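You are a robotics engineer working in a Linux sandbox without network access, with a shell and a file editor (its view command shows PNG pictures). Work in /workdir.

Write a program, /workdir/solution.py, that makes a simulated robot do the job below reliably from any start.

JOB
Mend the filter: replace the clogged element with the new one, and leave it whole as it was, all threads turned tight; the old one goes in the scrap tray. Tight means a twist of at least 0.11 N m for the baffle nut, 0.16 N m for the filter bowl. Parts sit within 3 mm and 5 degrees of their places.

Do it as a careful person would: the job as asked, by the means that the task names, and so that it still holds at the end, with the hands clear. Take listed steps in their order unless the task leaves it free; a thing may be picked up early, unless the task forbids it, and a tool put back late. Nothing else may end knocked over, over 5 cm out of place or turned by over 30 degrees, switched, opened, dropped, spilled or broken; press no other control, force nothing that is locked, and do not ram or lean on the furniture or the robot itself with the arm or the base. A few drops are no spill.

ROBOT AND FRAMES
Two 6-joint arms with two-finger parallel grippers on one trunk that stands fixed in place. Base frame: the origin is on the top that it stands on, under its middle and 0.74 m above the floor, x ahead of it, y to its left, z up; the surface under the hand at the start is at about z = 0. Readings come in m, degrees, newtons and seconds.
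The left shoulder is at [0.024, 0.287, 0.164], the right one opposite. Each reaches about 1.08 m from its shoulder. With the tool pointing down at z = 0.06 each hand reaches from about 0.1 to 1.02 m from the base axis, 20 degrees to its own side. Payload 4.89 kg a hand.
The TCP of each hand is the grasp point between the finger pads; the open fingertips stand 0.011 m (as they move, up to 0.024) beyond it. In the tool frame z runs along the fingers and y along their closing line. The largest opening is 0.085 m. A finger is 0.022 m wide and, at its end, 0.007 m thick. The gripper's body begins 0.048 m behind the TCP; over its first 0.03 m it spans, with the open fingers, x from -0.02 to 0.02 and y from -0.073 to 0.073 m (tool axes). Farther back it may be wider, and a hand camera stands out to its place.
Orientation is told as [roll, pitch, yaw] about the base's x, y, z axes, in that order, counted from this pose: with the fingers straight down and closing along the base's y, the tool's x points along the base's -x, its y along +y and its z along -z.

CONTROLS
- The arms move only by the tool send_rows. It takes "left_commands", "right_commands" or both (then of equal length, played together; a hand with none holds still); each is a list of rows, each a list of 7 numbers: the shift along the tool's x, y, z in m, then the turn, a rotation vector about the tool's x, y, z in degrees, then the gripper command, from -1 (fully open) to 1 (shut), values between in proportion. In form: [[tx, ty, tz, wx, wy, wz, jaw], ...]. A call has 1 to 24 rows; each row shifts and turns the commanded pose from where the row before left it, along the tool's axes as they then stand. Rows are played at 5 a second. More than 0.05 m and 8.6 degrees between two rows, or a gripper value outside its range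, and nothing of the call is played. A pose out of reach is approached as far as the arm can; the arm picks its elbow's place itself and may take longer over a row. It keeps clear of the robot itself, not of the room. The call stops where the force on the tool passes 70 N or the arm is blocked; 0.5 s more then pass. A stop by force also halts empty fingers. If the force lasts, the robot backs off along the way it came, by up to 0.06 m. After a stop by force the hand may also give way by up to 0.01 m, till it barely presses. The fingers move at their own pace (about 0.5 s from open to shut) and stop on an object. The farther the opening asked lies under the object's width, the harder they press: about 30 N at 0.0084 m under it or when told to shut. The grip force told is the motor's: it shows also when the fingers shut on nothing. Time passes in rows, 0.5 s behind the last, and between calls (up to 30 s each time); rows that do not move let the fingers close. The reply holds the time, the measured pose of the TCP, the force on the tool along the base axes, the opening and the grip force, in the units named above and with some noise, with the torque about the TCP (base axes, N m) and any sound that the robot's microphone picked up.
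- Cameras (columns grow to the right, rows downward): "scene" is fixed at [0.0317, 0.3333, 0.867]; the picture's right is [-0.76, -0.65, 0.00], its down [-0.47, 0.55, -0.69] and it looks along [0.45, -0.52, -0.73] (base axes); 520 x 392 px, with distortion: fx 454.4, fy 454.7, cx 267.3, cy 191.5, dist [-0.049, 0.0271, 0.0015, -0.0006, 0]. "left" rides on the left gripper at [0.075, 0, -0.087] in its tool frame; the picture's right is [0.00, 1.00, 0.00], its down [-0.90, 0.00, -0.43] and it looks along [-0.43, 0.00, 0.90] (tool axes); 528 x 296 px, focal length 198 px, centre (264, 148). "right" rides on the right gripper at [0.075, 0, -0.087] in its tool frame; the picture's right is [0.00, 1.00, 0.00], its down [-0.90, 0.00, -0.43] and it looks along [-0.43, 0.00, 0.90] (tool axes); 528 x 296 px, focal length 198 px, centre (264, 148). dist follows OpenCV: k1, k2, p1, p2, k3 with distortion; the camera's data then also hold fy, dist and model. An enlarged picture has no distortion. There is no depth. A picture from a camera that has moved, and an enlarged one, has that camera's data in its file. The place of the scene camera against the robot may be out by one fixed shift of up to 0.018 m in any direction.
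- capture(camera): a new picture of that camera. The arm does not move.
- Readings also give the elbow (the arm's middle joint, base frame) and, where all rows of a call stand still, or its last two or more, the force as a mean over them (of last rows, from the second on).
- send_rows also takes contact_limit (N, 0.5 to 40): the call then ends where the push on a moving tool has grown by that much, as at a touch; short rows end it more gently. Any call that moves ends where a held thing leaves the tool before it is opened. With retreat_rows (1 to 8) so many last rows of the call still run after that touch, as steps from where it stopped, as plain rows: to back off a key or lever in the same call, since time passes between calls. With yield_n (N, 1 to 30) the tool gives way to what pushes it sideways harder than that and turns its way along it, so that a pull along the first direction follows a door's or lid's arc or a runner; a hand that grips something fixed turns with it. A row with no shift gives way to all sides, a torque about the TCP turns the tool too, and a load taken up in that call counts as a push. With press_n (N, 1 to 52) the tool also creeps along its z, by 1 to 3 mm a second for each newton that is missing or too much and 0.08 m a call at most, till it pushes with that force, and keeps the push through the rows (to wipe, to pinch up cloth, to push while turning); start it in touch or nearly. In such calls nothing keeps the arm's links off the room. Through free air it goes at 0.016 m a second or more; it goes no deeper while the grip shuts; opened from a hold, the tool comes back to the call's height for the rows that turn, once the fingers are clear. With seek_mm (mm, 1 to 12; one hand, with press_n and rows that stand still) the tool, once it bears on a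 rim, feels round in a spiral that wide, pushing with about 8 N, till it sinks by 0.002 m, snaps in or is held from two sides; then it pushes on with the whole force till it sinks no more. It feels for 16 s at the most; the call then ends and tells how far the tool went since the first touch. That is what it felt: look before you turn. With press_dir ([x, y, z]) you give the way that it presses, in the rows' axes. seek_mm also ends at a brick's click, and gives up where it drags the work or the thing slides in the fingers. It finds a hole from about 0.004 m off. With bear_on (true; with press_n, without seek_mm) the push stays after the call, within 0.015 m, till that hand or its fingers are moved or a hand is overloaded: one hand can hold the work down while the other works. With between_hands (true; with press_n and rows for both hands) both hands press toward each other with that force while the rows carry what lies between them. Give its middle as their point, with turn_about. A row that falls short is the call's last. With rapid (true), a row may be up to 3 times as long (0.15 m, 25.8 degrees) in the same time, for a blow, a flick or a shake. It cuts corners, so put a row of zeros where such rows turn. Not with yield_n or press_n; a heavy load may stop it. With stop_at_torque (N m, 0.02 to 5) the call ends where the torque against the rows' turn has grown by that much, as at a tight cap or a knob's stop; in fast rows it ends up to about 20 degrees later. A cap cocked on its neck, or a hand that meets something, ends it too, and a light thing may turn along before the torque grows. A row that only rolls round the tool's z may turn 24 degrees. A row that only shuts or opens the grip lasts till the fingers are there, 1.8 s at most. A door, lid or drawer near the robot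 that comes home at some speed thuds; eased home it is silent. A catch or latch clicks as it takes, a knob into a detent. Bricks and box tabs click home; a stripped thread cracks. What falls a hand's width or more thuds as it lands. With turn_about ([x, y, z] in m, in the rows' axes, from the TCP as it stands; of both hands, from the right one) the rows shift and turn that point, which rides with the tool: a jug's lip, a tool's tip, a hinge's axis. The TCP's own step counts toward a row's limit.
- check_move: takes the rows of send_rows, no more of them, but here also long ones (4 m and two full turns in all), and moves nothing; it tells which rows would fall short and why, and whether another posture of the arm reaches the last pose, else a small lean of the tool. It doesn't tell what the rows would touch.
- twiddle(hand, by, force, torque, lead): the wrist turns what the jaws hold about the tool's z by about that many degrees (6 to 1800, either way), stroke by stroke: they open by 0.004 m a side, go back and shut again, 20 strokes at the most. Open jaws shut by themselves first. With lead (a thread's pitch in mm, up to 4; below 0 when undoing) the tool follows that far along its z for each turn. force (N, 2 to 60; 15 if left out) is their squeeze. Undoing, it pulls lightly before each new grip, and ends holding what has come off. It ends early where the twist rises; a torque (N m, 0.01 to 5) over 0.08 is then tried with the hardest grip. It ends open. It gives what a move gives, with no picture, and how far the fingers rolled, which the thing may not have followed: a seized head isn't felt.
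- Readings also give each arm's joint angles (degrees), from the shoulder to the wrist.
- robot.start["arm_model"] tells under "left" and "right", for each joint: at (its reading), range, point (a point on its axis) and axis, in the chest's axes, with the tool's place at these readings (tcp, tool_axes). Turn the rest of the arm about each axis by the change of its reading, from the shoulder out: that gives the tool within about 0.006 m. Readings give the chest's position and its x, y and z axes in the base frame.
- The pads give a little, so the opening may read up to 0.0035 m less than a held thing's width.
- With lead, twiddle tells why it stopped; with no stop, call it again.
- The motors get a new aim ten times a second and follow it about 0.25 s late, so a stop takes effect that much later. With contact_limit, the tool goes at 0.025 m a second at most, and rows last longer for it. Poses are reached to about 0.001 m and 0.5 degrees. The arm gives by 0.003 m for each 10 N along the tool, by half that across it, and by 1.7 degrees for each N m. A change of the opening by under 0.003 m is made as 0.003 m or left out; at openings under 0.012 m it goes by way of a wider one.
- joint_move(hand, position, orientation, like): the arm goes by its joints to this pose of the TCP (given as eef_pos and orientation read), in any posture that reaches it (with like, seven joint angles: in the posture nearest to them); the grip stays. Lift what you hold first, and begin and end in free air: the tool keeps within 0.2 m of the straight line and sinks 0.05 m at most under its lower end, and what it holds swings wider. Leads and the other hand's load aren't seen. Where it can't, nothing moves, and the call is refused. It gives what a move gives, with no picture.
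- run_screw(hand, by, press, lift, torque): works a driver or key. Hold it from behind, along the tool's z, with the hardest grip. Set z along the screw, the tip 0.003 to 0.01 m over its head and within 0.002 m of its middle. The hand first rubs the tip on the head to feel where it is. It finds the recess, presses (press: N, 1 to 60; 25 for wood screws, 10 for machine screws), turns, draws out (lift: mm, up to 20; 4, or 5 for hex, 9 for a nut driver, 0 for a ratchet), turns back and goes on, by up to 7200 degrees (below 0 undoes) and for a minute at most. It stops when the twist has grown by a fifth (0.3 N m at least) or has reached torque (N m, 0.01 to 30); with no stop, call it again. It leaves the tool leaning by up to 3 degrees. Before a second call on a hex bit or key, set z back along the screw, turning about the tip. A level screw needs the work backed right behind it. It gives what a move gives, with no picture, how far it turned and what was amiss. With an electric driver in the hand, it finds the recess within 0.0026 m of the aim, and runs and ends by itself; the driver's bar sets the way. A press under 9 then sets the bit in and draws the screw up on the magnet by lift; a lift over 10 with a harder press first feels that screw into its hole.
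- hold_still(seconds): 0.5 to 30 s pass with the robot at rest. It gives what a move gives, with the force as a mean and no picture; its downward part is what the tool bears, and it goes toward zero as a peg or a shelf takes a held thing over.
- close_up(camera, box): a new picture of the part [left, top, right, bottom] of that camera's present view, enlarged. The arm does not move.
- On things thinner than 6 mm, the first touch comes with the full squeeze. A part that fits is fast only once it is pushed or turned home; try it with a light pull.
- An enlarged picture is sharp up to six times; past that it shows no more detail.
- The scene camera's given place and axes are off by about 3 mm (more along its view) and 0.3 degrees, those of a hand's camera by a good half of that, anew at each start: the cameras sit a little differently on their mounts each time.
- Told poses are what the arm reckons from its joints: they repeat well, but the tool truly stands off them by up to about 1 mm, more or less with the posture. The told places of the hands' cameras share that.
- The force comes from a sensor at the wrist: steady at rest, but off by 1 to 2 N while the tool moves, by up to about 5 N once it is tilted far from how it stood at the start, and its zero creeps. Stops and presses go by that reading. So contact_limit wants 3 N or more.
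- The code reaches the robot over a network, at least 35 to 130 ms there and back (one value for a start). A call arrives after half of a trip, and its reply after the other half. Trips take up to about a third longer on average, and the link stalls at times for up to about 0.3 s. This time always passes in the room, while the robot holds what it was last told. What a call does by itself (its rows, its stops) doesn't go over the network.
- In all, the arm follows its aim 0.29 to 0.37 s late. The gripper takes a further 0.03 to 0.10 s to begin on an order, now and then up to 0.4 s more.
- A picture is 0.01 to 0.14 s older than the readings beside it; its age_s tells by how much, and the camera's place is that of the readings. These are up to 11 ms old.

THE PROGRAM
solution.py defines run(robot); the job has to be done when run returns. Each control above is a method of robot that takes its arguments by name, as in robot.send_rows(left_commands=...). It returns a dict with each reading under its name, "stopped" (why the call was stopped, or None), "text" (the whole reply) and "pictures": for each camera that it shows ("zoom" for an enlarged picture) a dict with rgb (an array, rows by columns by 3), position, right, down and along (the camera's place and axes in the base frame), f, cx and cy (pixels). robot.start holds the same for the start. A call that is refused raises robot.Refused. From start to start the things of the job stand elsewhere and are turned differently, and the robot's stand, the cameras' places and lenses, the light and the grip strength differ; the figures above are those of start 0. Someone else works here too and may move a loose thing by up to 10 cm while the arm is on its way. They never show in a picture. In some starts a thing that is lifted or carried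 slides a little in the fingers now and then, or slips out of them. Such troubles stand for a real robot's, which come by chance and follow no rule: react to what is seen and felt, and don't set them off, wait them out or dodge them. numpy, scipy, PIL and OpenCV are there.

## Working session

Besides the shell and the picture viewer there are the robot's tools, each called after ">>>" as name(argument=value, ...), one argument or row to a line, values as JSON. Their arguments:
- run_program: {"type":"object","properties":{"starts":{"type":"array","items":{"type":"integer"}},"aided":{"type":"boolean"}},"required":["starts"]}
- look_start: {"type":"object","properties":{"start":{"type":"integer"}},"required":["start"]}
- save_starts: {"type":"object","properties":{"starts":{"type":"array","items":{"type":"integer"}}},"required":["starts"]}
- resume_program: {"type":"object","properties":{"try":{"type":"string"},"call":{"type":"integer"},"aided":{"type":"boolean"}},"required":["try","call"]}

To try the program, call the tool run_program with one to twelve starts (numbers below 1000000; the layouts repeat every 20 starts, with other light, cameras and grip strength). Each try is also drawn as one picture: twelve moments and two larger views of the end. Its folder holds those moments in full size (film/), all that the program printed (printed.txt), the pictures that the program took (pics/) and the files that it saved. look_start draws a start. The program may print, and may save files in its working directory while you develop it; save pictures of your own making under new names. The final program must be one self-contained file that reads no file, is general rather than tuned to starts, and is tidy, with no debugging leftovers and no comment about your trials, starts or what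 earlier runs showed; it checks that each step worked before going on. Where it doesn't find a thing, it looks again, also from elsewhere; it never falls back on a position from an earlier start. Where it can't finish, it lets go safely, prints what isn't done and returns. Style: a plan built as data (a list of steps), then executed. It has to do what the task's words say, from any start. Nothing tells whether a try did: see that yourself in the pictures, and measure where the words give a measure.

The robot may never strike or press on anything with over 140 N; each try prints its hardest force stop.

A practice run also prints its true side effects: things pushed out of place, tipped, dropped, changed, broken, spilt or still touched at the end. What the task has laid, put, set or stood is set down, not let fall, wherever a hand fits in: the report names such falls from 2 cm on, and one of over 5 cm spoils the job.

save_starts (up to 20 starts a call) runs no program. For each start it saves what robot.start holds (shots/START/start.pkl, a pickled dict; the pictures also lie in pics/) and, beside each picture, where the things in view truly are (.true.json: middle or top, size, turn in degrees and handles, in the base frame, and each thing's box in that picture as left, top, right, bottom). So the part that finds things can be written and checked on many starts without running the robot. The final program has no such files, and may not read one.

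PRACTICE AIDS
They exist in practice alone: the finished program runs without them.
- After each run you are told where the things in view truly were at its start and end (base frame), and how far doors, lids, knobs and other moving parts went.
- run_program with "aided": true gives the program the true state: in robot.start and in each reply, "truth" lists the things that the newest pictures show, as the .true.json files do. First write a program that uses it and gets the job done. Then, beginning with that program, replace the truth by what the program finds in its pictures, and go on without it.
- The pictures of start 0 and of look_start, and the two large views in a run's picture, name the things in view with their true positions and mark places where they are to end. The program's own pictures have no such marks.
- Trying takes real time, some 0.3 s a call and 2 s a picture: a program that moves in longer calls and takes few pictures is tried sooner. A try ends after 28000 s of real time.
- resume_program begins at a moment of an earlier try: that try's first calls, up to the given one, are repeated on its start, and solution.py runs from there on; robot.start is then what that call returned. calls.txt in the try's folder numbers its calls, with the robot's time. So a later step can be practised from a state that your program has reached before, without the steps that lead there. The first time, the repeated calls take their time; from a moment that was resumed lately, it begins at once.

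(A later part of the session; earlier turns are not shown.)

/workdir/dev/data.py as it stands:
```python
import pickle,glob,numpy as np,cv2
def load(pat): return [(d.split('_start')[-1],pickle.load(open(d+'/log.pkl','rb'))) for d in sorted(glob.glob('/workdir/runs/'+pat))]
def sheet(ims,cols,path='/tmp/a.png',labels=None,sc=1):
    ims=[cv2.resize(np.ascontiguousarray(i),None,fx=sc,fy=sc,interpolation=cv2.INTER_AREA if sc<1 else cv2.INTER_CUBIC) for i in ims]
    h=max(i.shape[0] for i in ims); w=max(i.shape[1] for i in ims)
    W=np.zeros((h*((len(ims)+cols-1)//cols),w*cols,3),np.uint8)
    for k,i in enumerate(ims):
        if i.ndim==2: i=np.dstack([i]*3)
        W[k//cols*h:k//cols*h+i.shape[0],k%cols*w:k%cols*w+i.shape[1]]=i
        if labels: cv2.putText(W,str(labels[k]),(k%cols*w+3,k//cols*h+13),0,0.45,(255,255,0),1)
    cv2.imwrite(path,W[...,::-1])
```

View /tmp/p239.png

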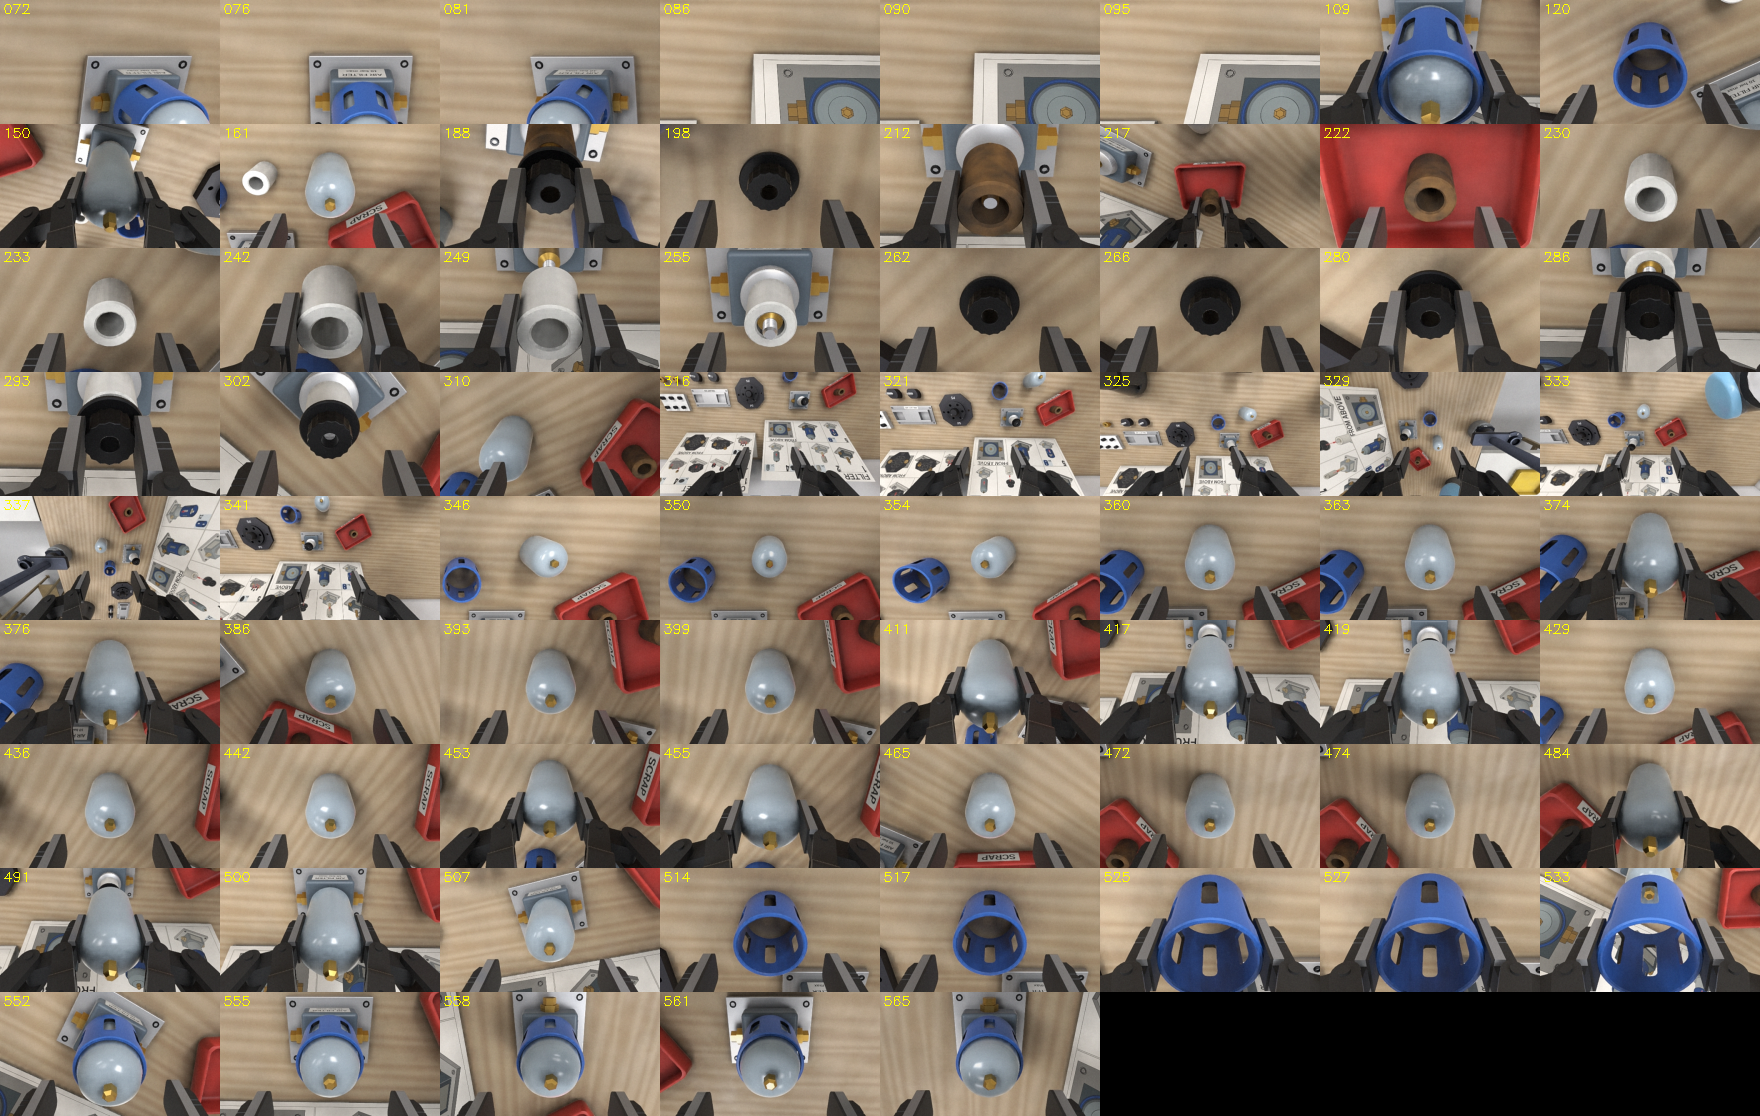

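View /tmp/p235.png

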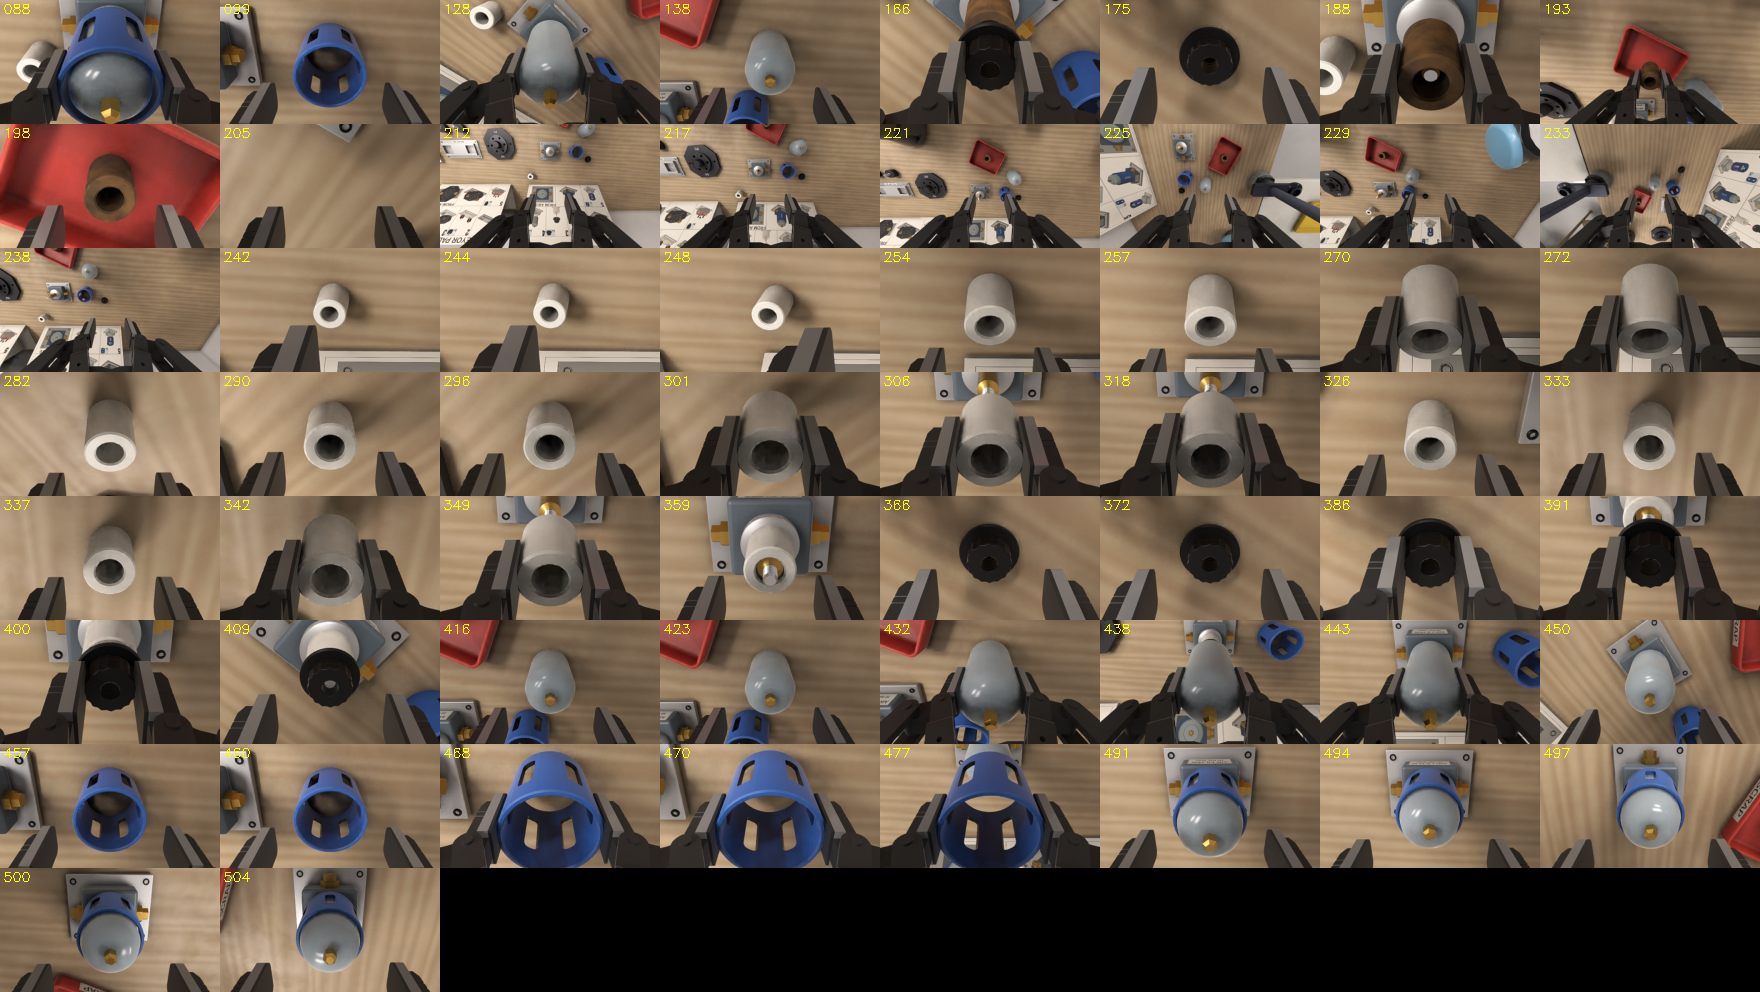

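View /tmp/p234.png

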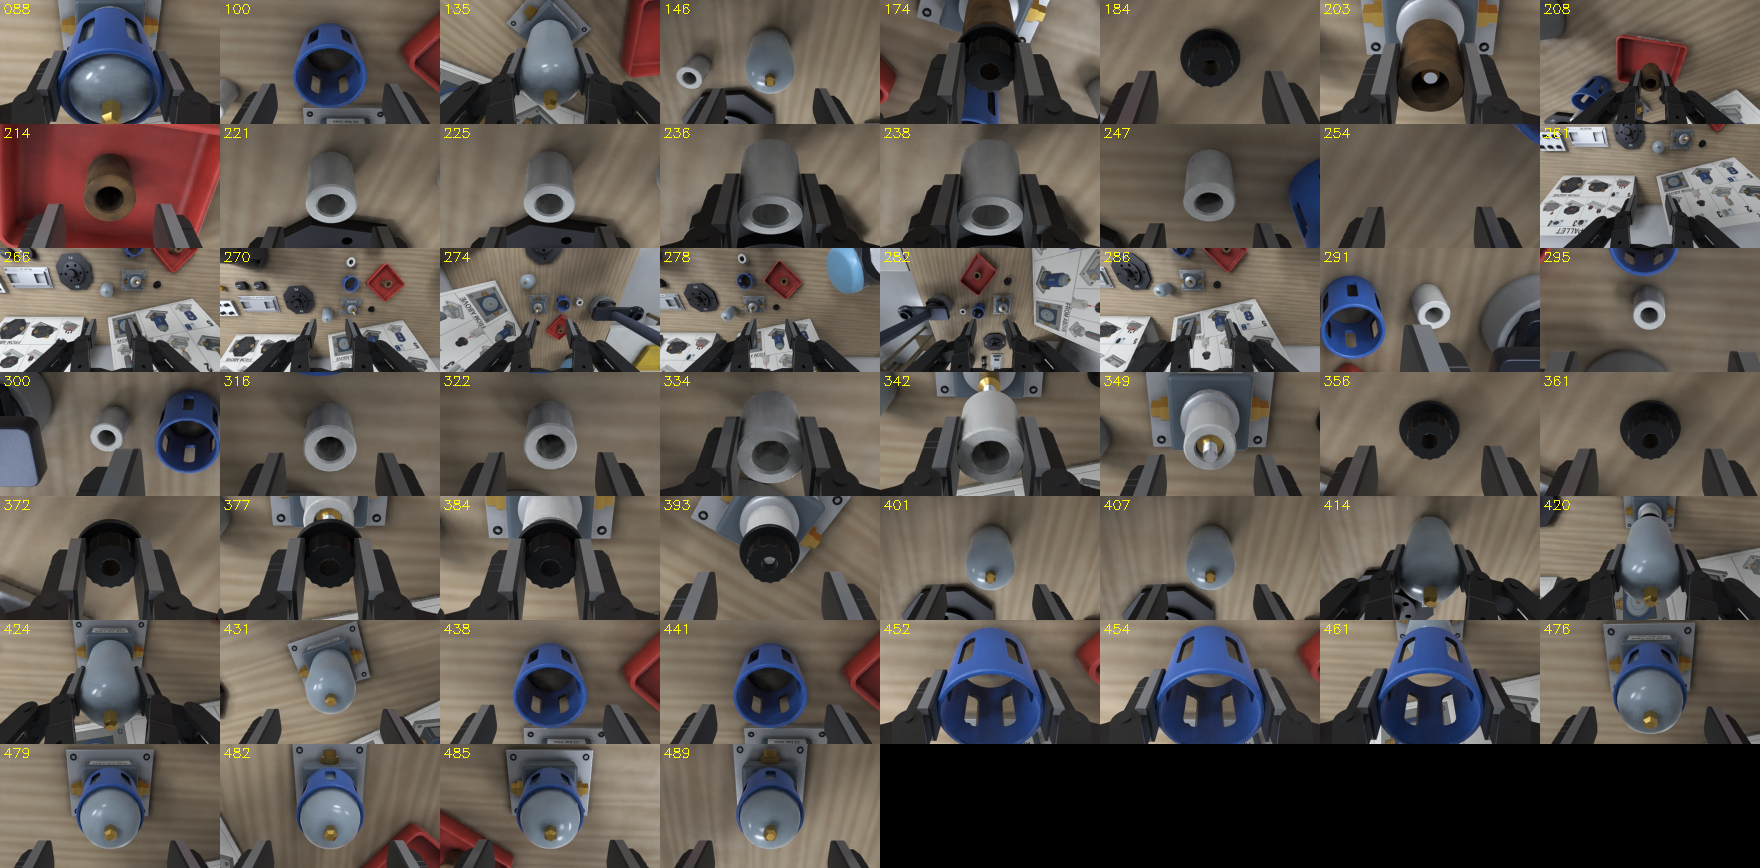

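View /tmp/p237.png

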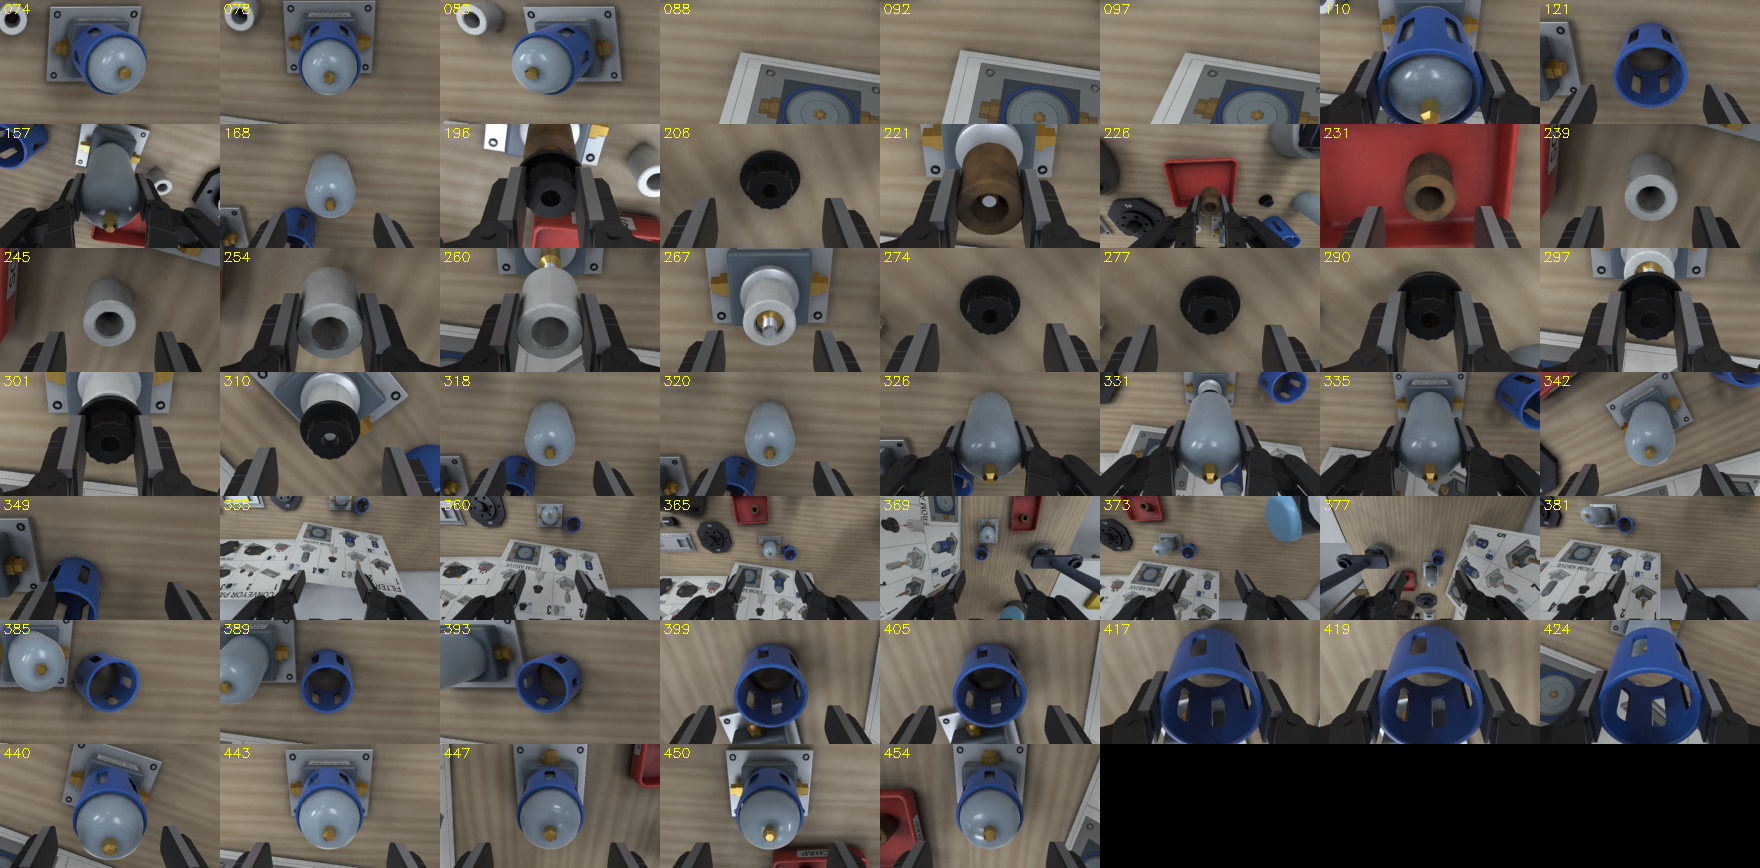

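View /tmp/p238.png

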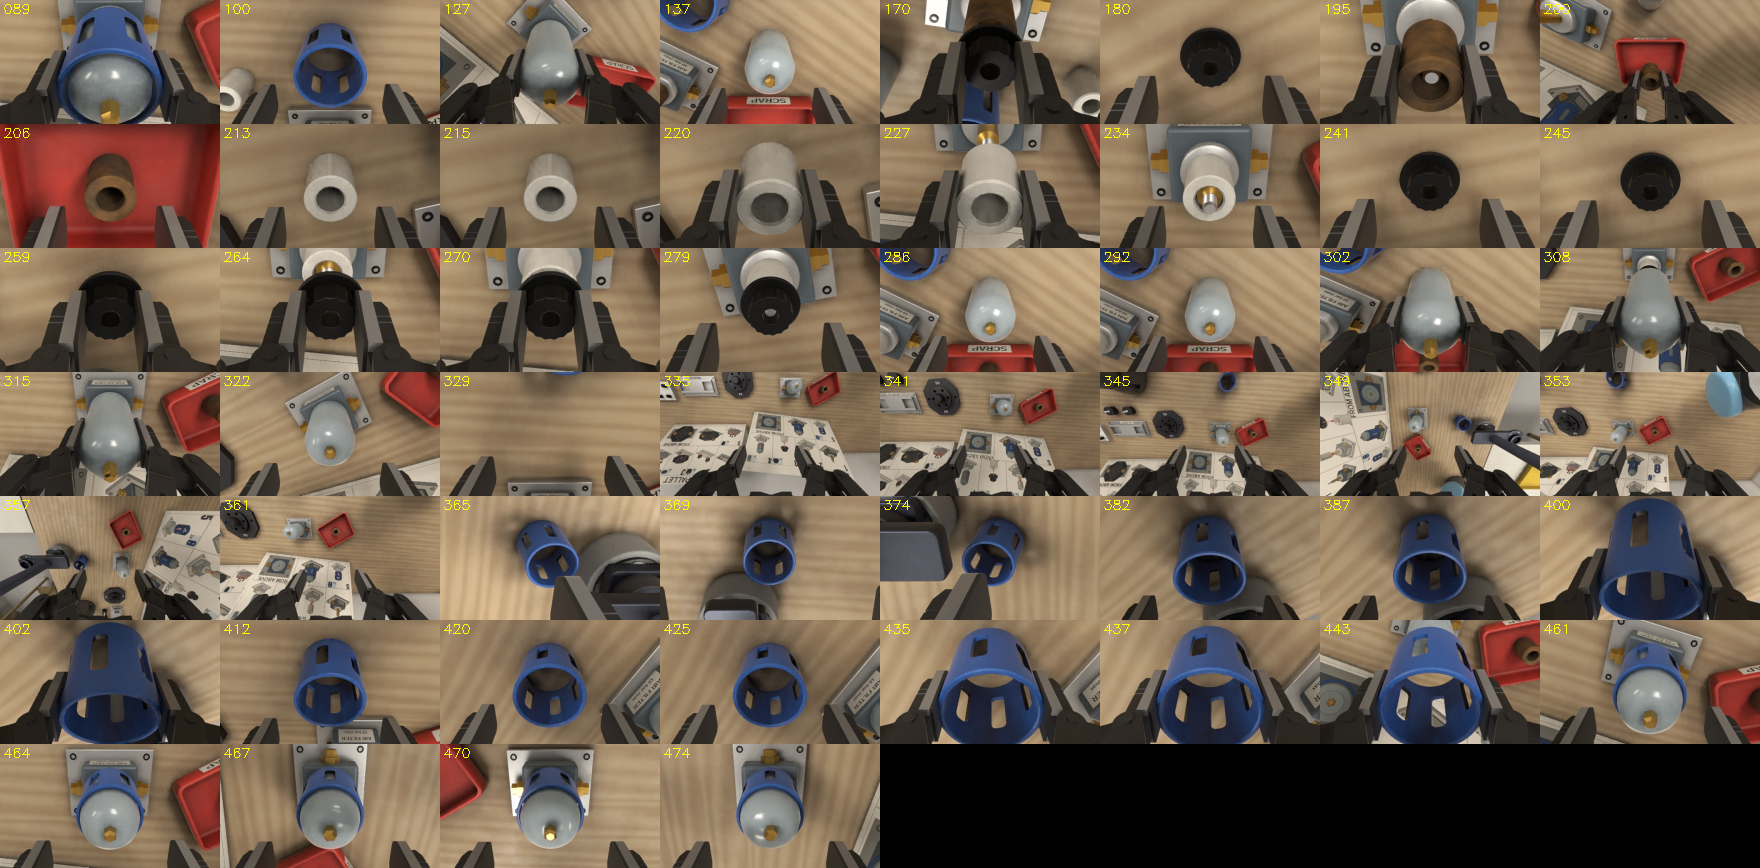

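View /tmp/p232.png

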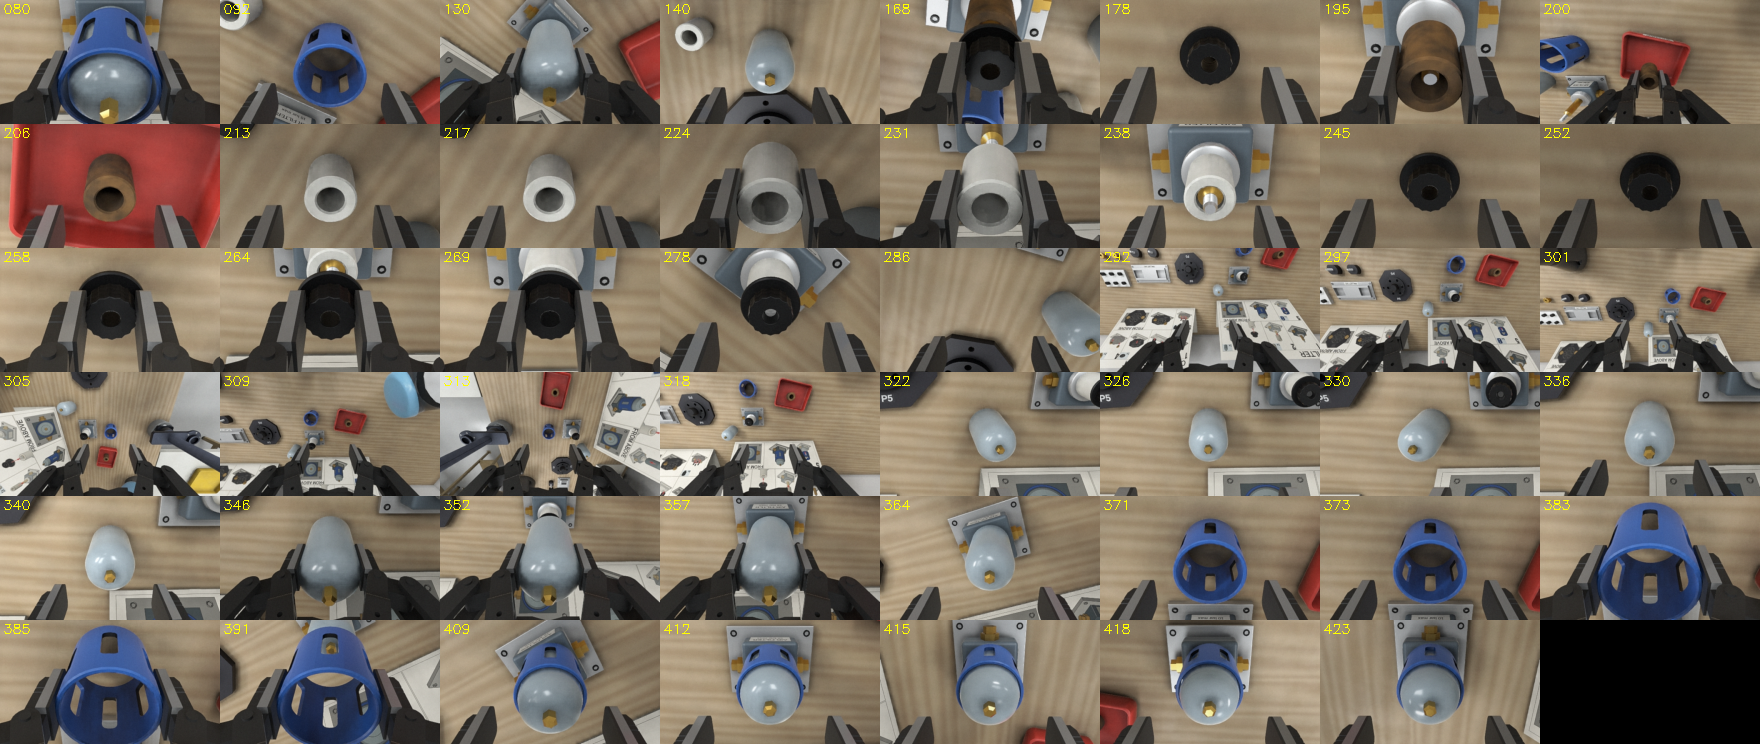

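View /tmp/p220.png

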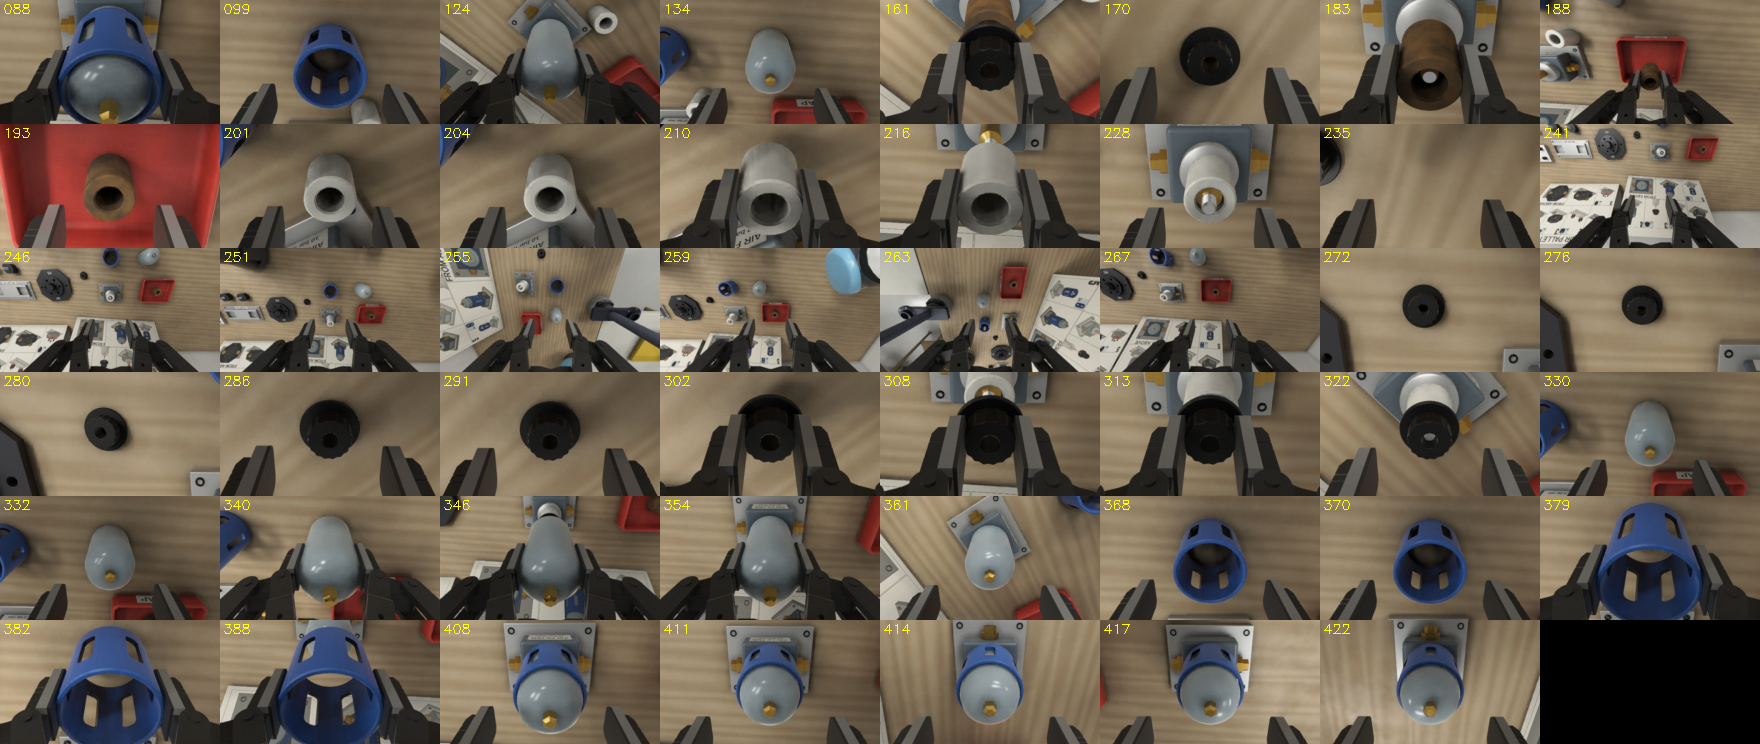

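View /tmp/p236.png

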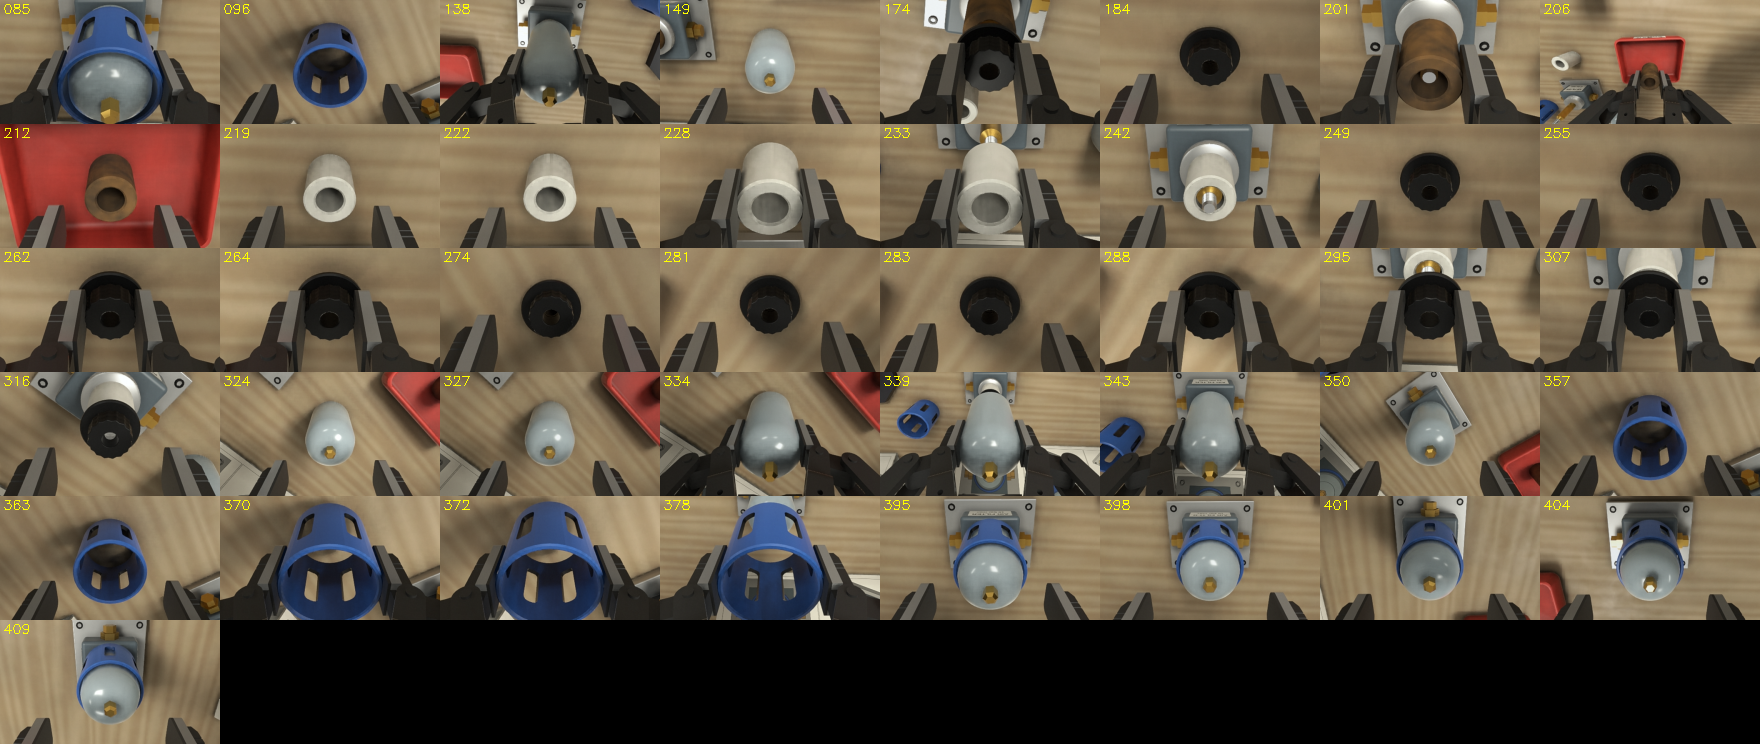

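```bash
cd /workdir/dev && cat > ba.py <<'E'
import cv2,glob,os
from data import sheet
ims=[];lab=[]
for s in (237,238):
    fs=sorted(glob.glob(f'/workdir/runs/044_start{s}/pics/*zoom.png'))
    for group in (fs[7:11],fs[-4:]):
        for f in group:
            ims.append(cv2.imread(f)[...,::-1][:,90:440]); lab.append(f'{s} '+os.path.basename(f)[:3])
sheet(ims,4,labels=lab)
E
python ba.py
```

```text
(no output)
```

View /tmp/a.png

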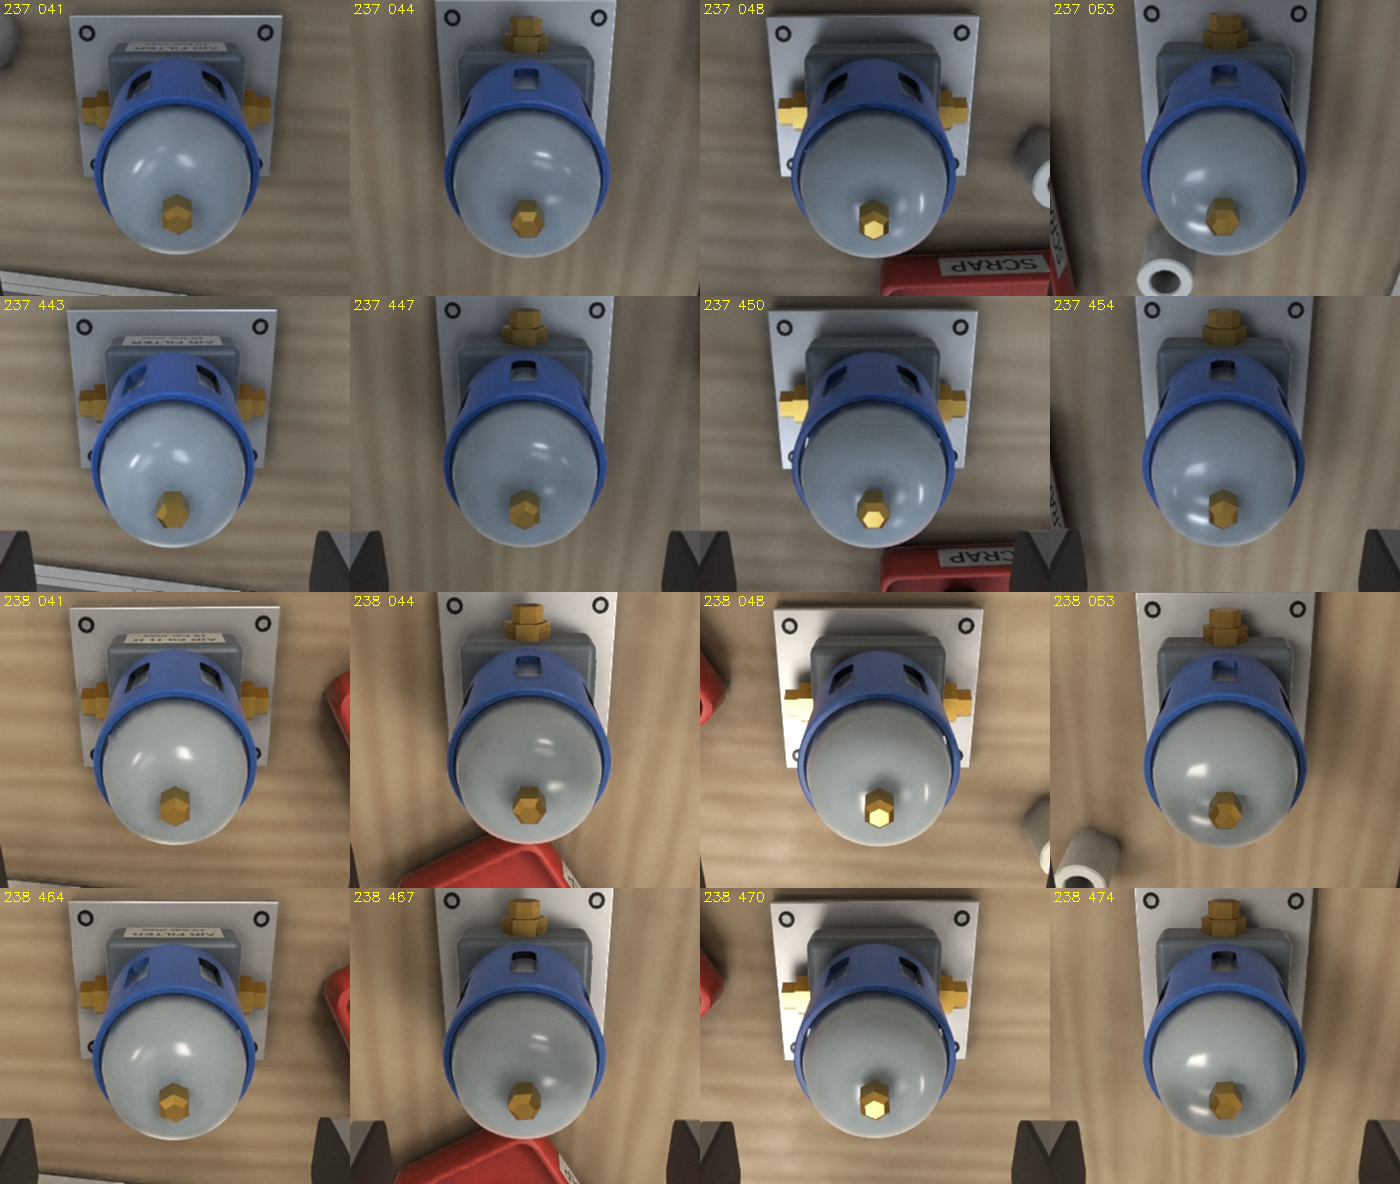

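```bash
cd /workdir/dev && cat > ba2.py <<'E'
import cv2,glob,os
from data import sheet
ims=[];lab=[]
for s in (237,238,233):
    fs=sorted(glob.glob(f'/workdir/runs/044_start{s}/pics/*zoom.png'))
    for group in (fs[7:11],fs[-4:]):
        for f in group:
            ims.append(cv2.imread(f)[...,::-1][40:130,190:340]); lab.append(f'{s} '+os.path.basename(f)[:3])
sheet(ims,4,labels=lab,sc=2.8)
E
python ba2.py
```

```text
(no output)
```

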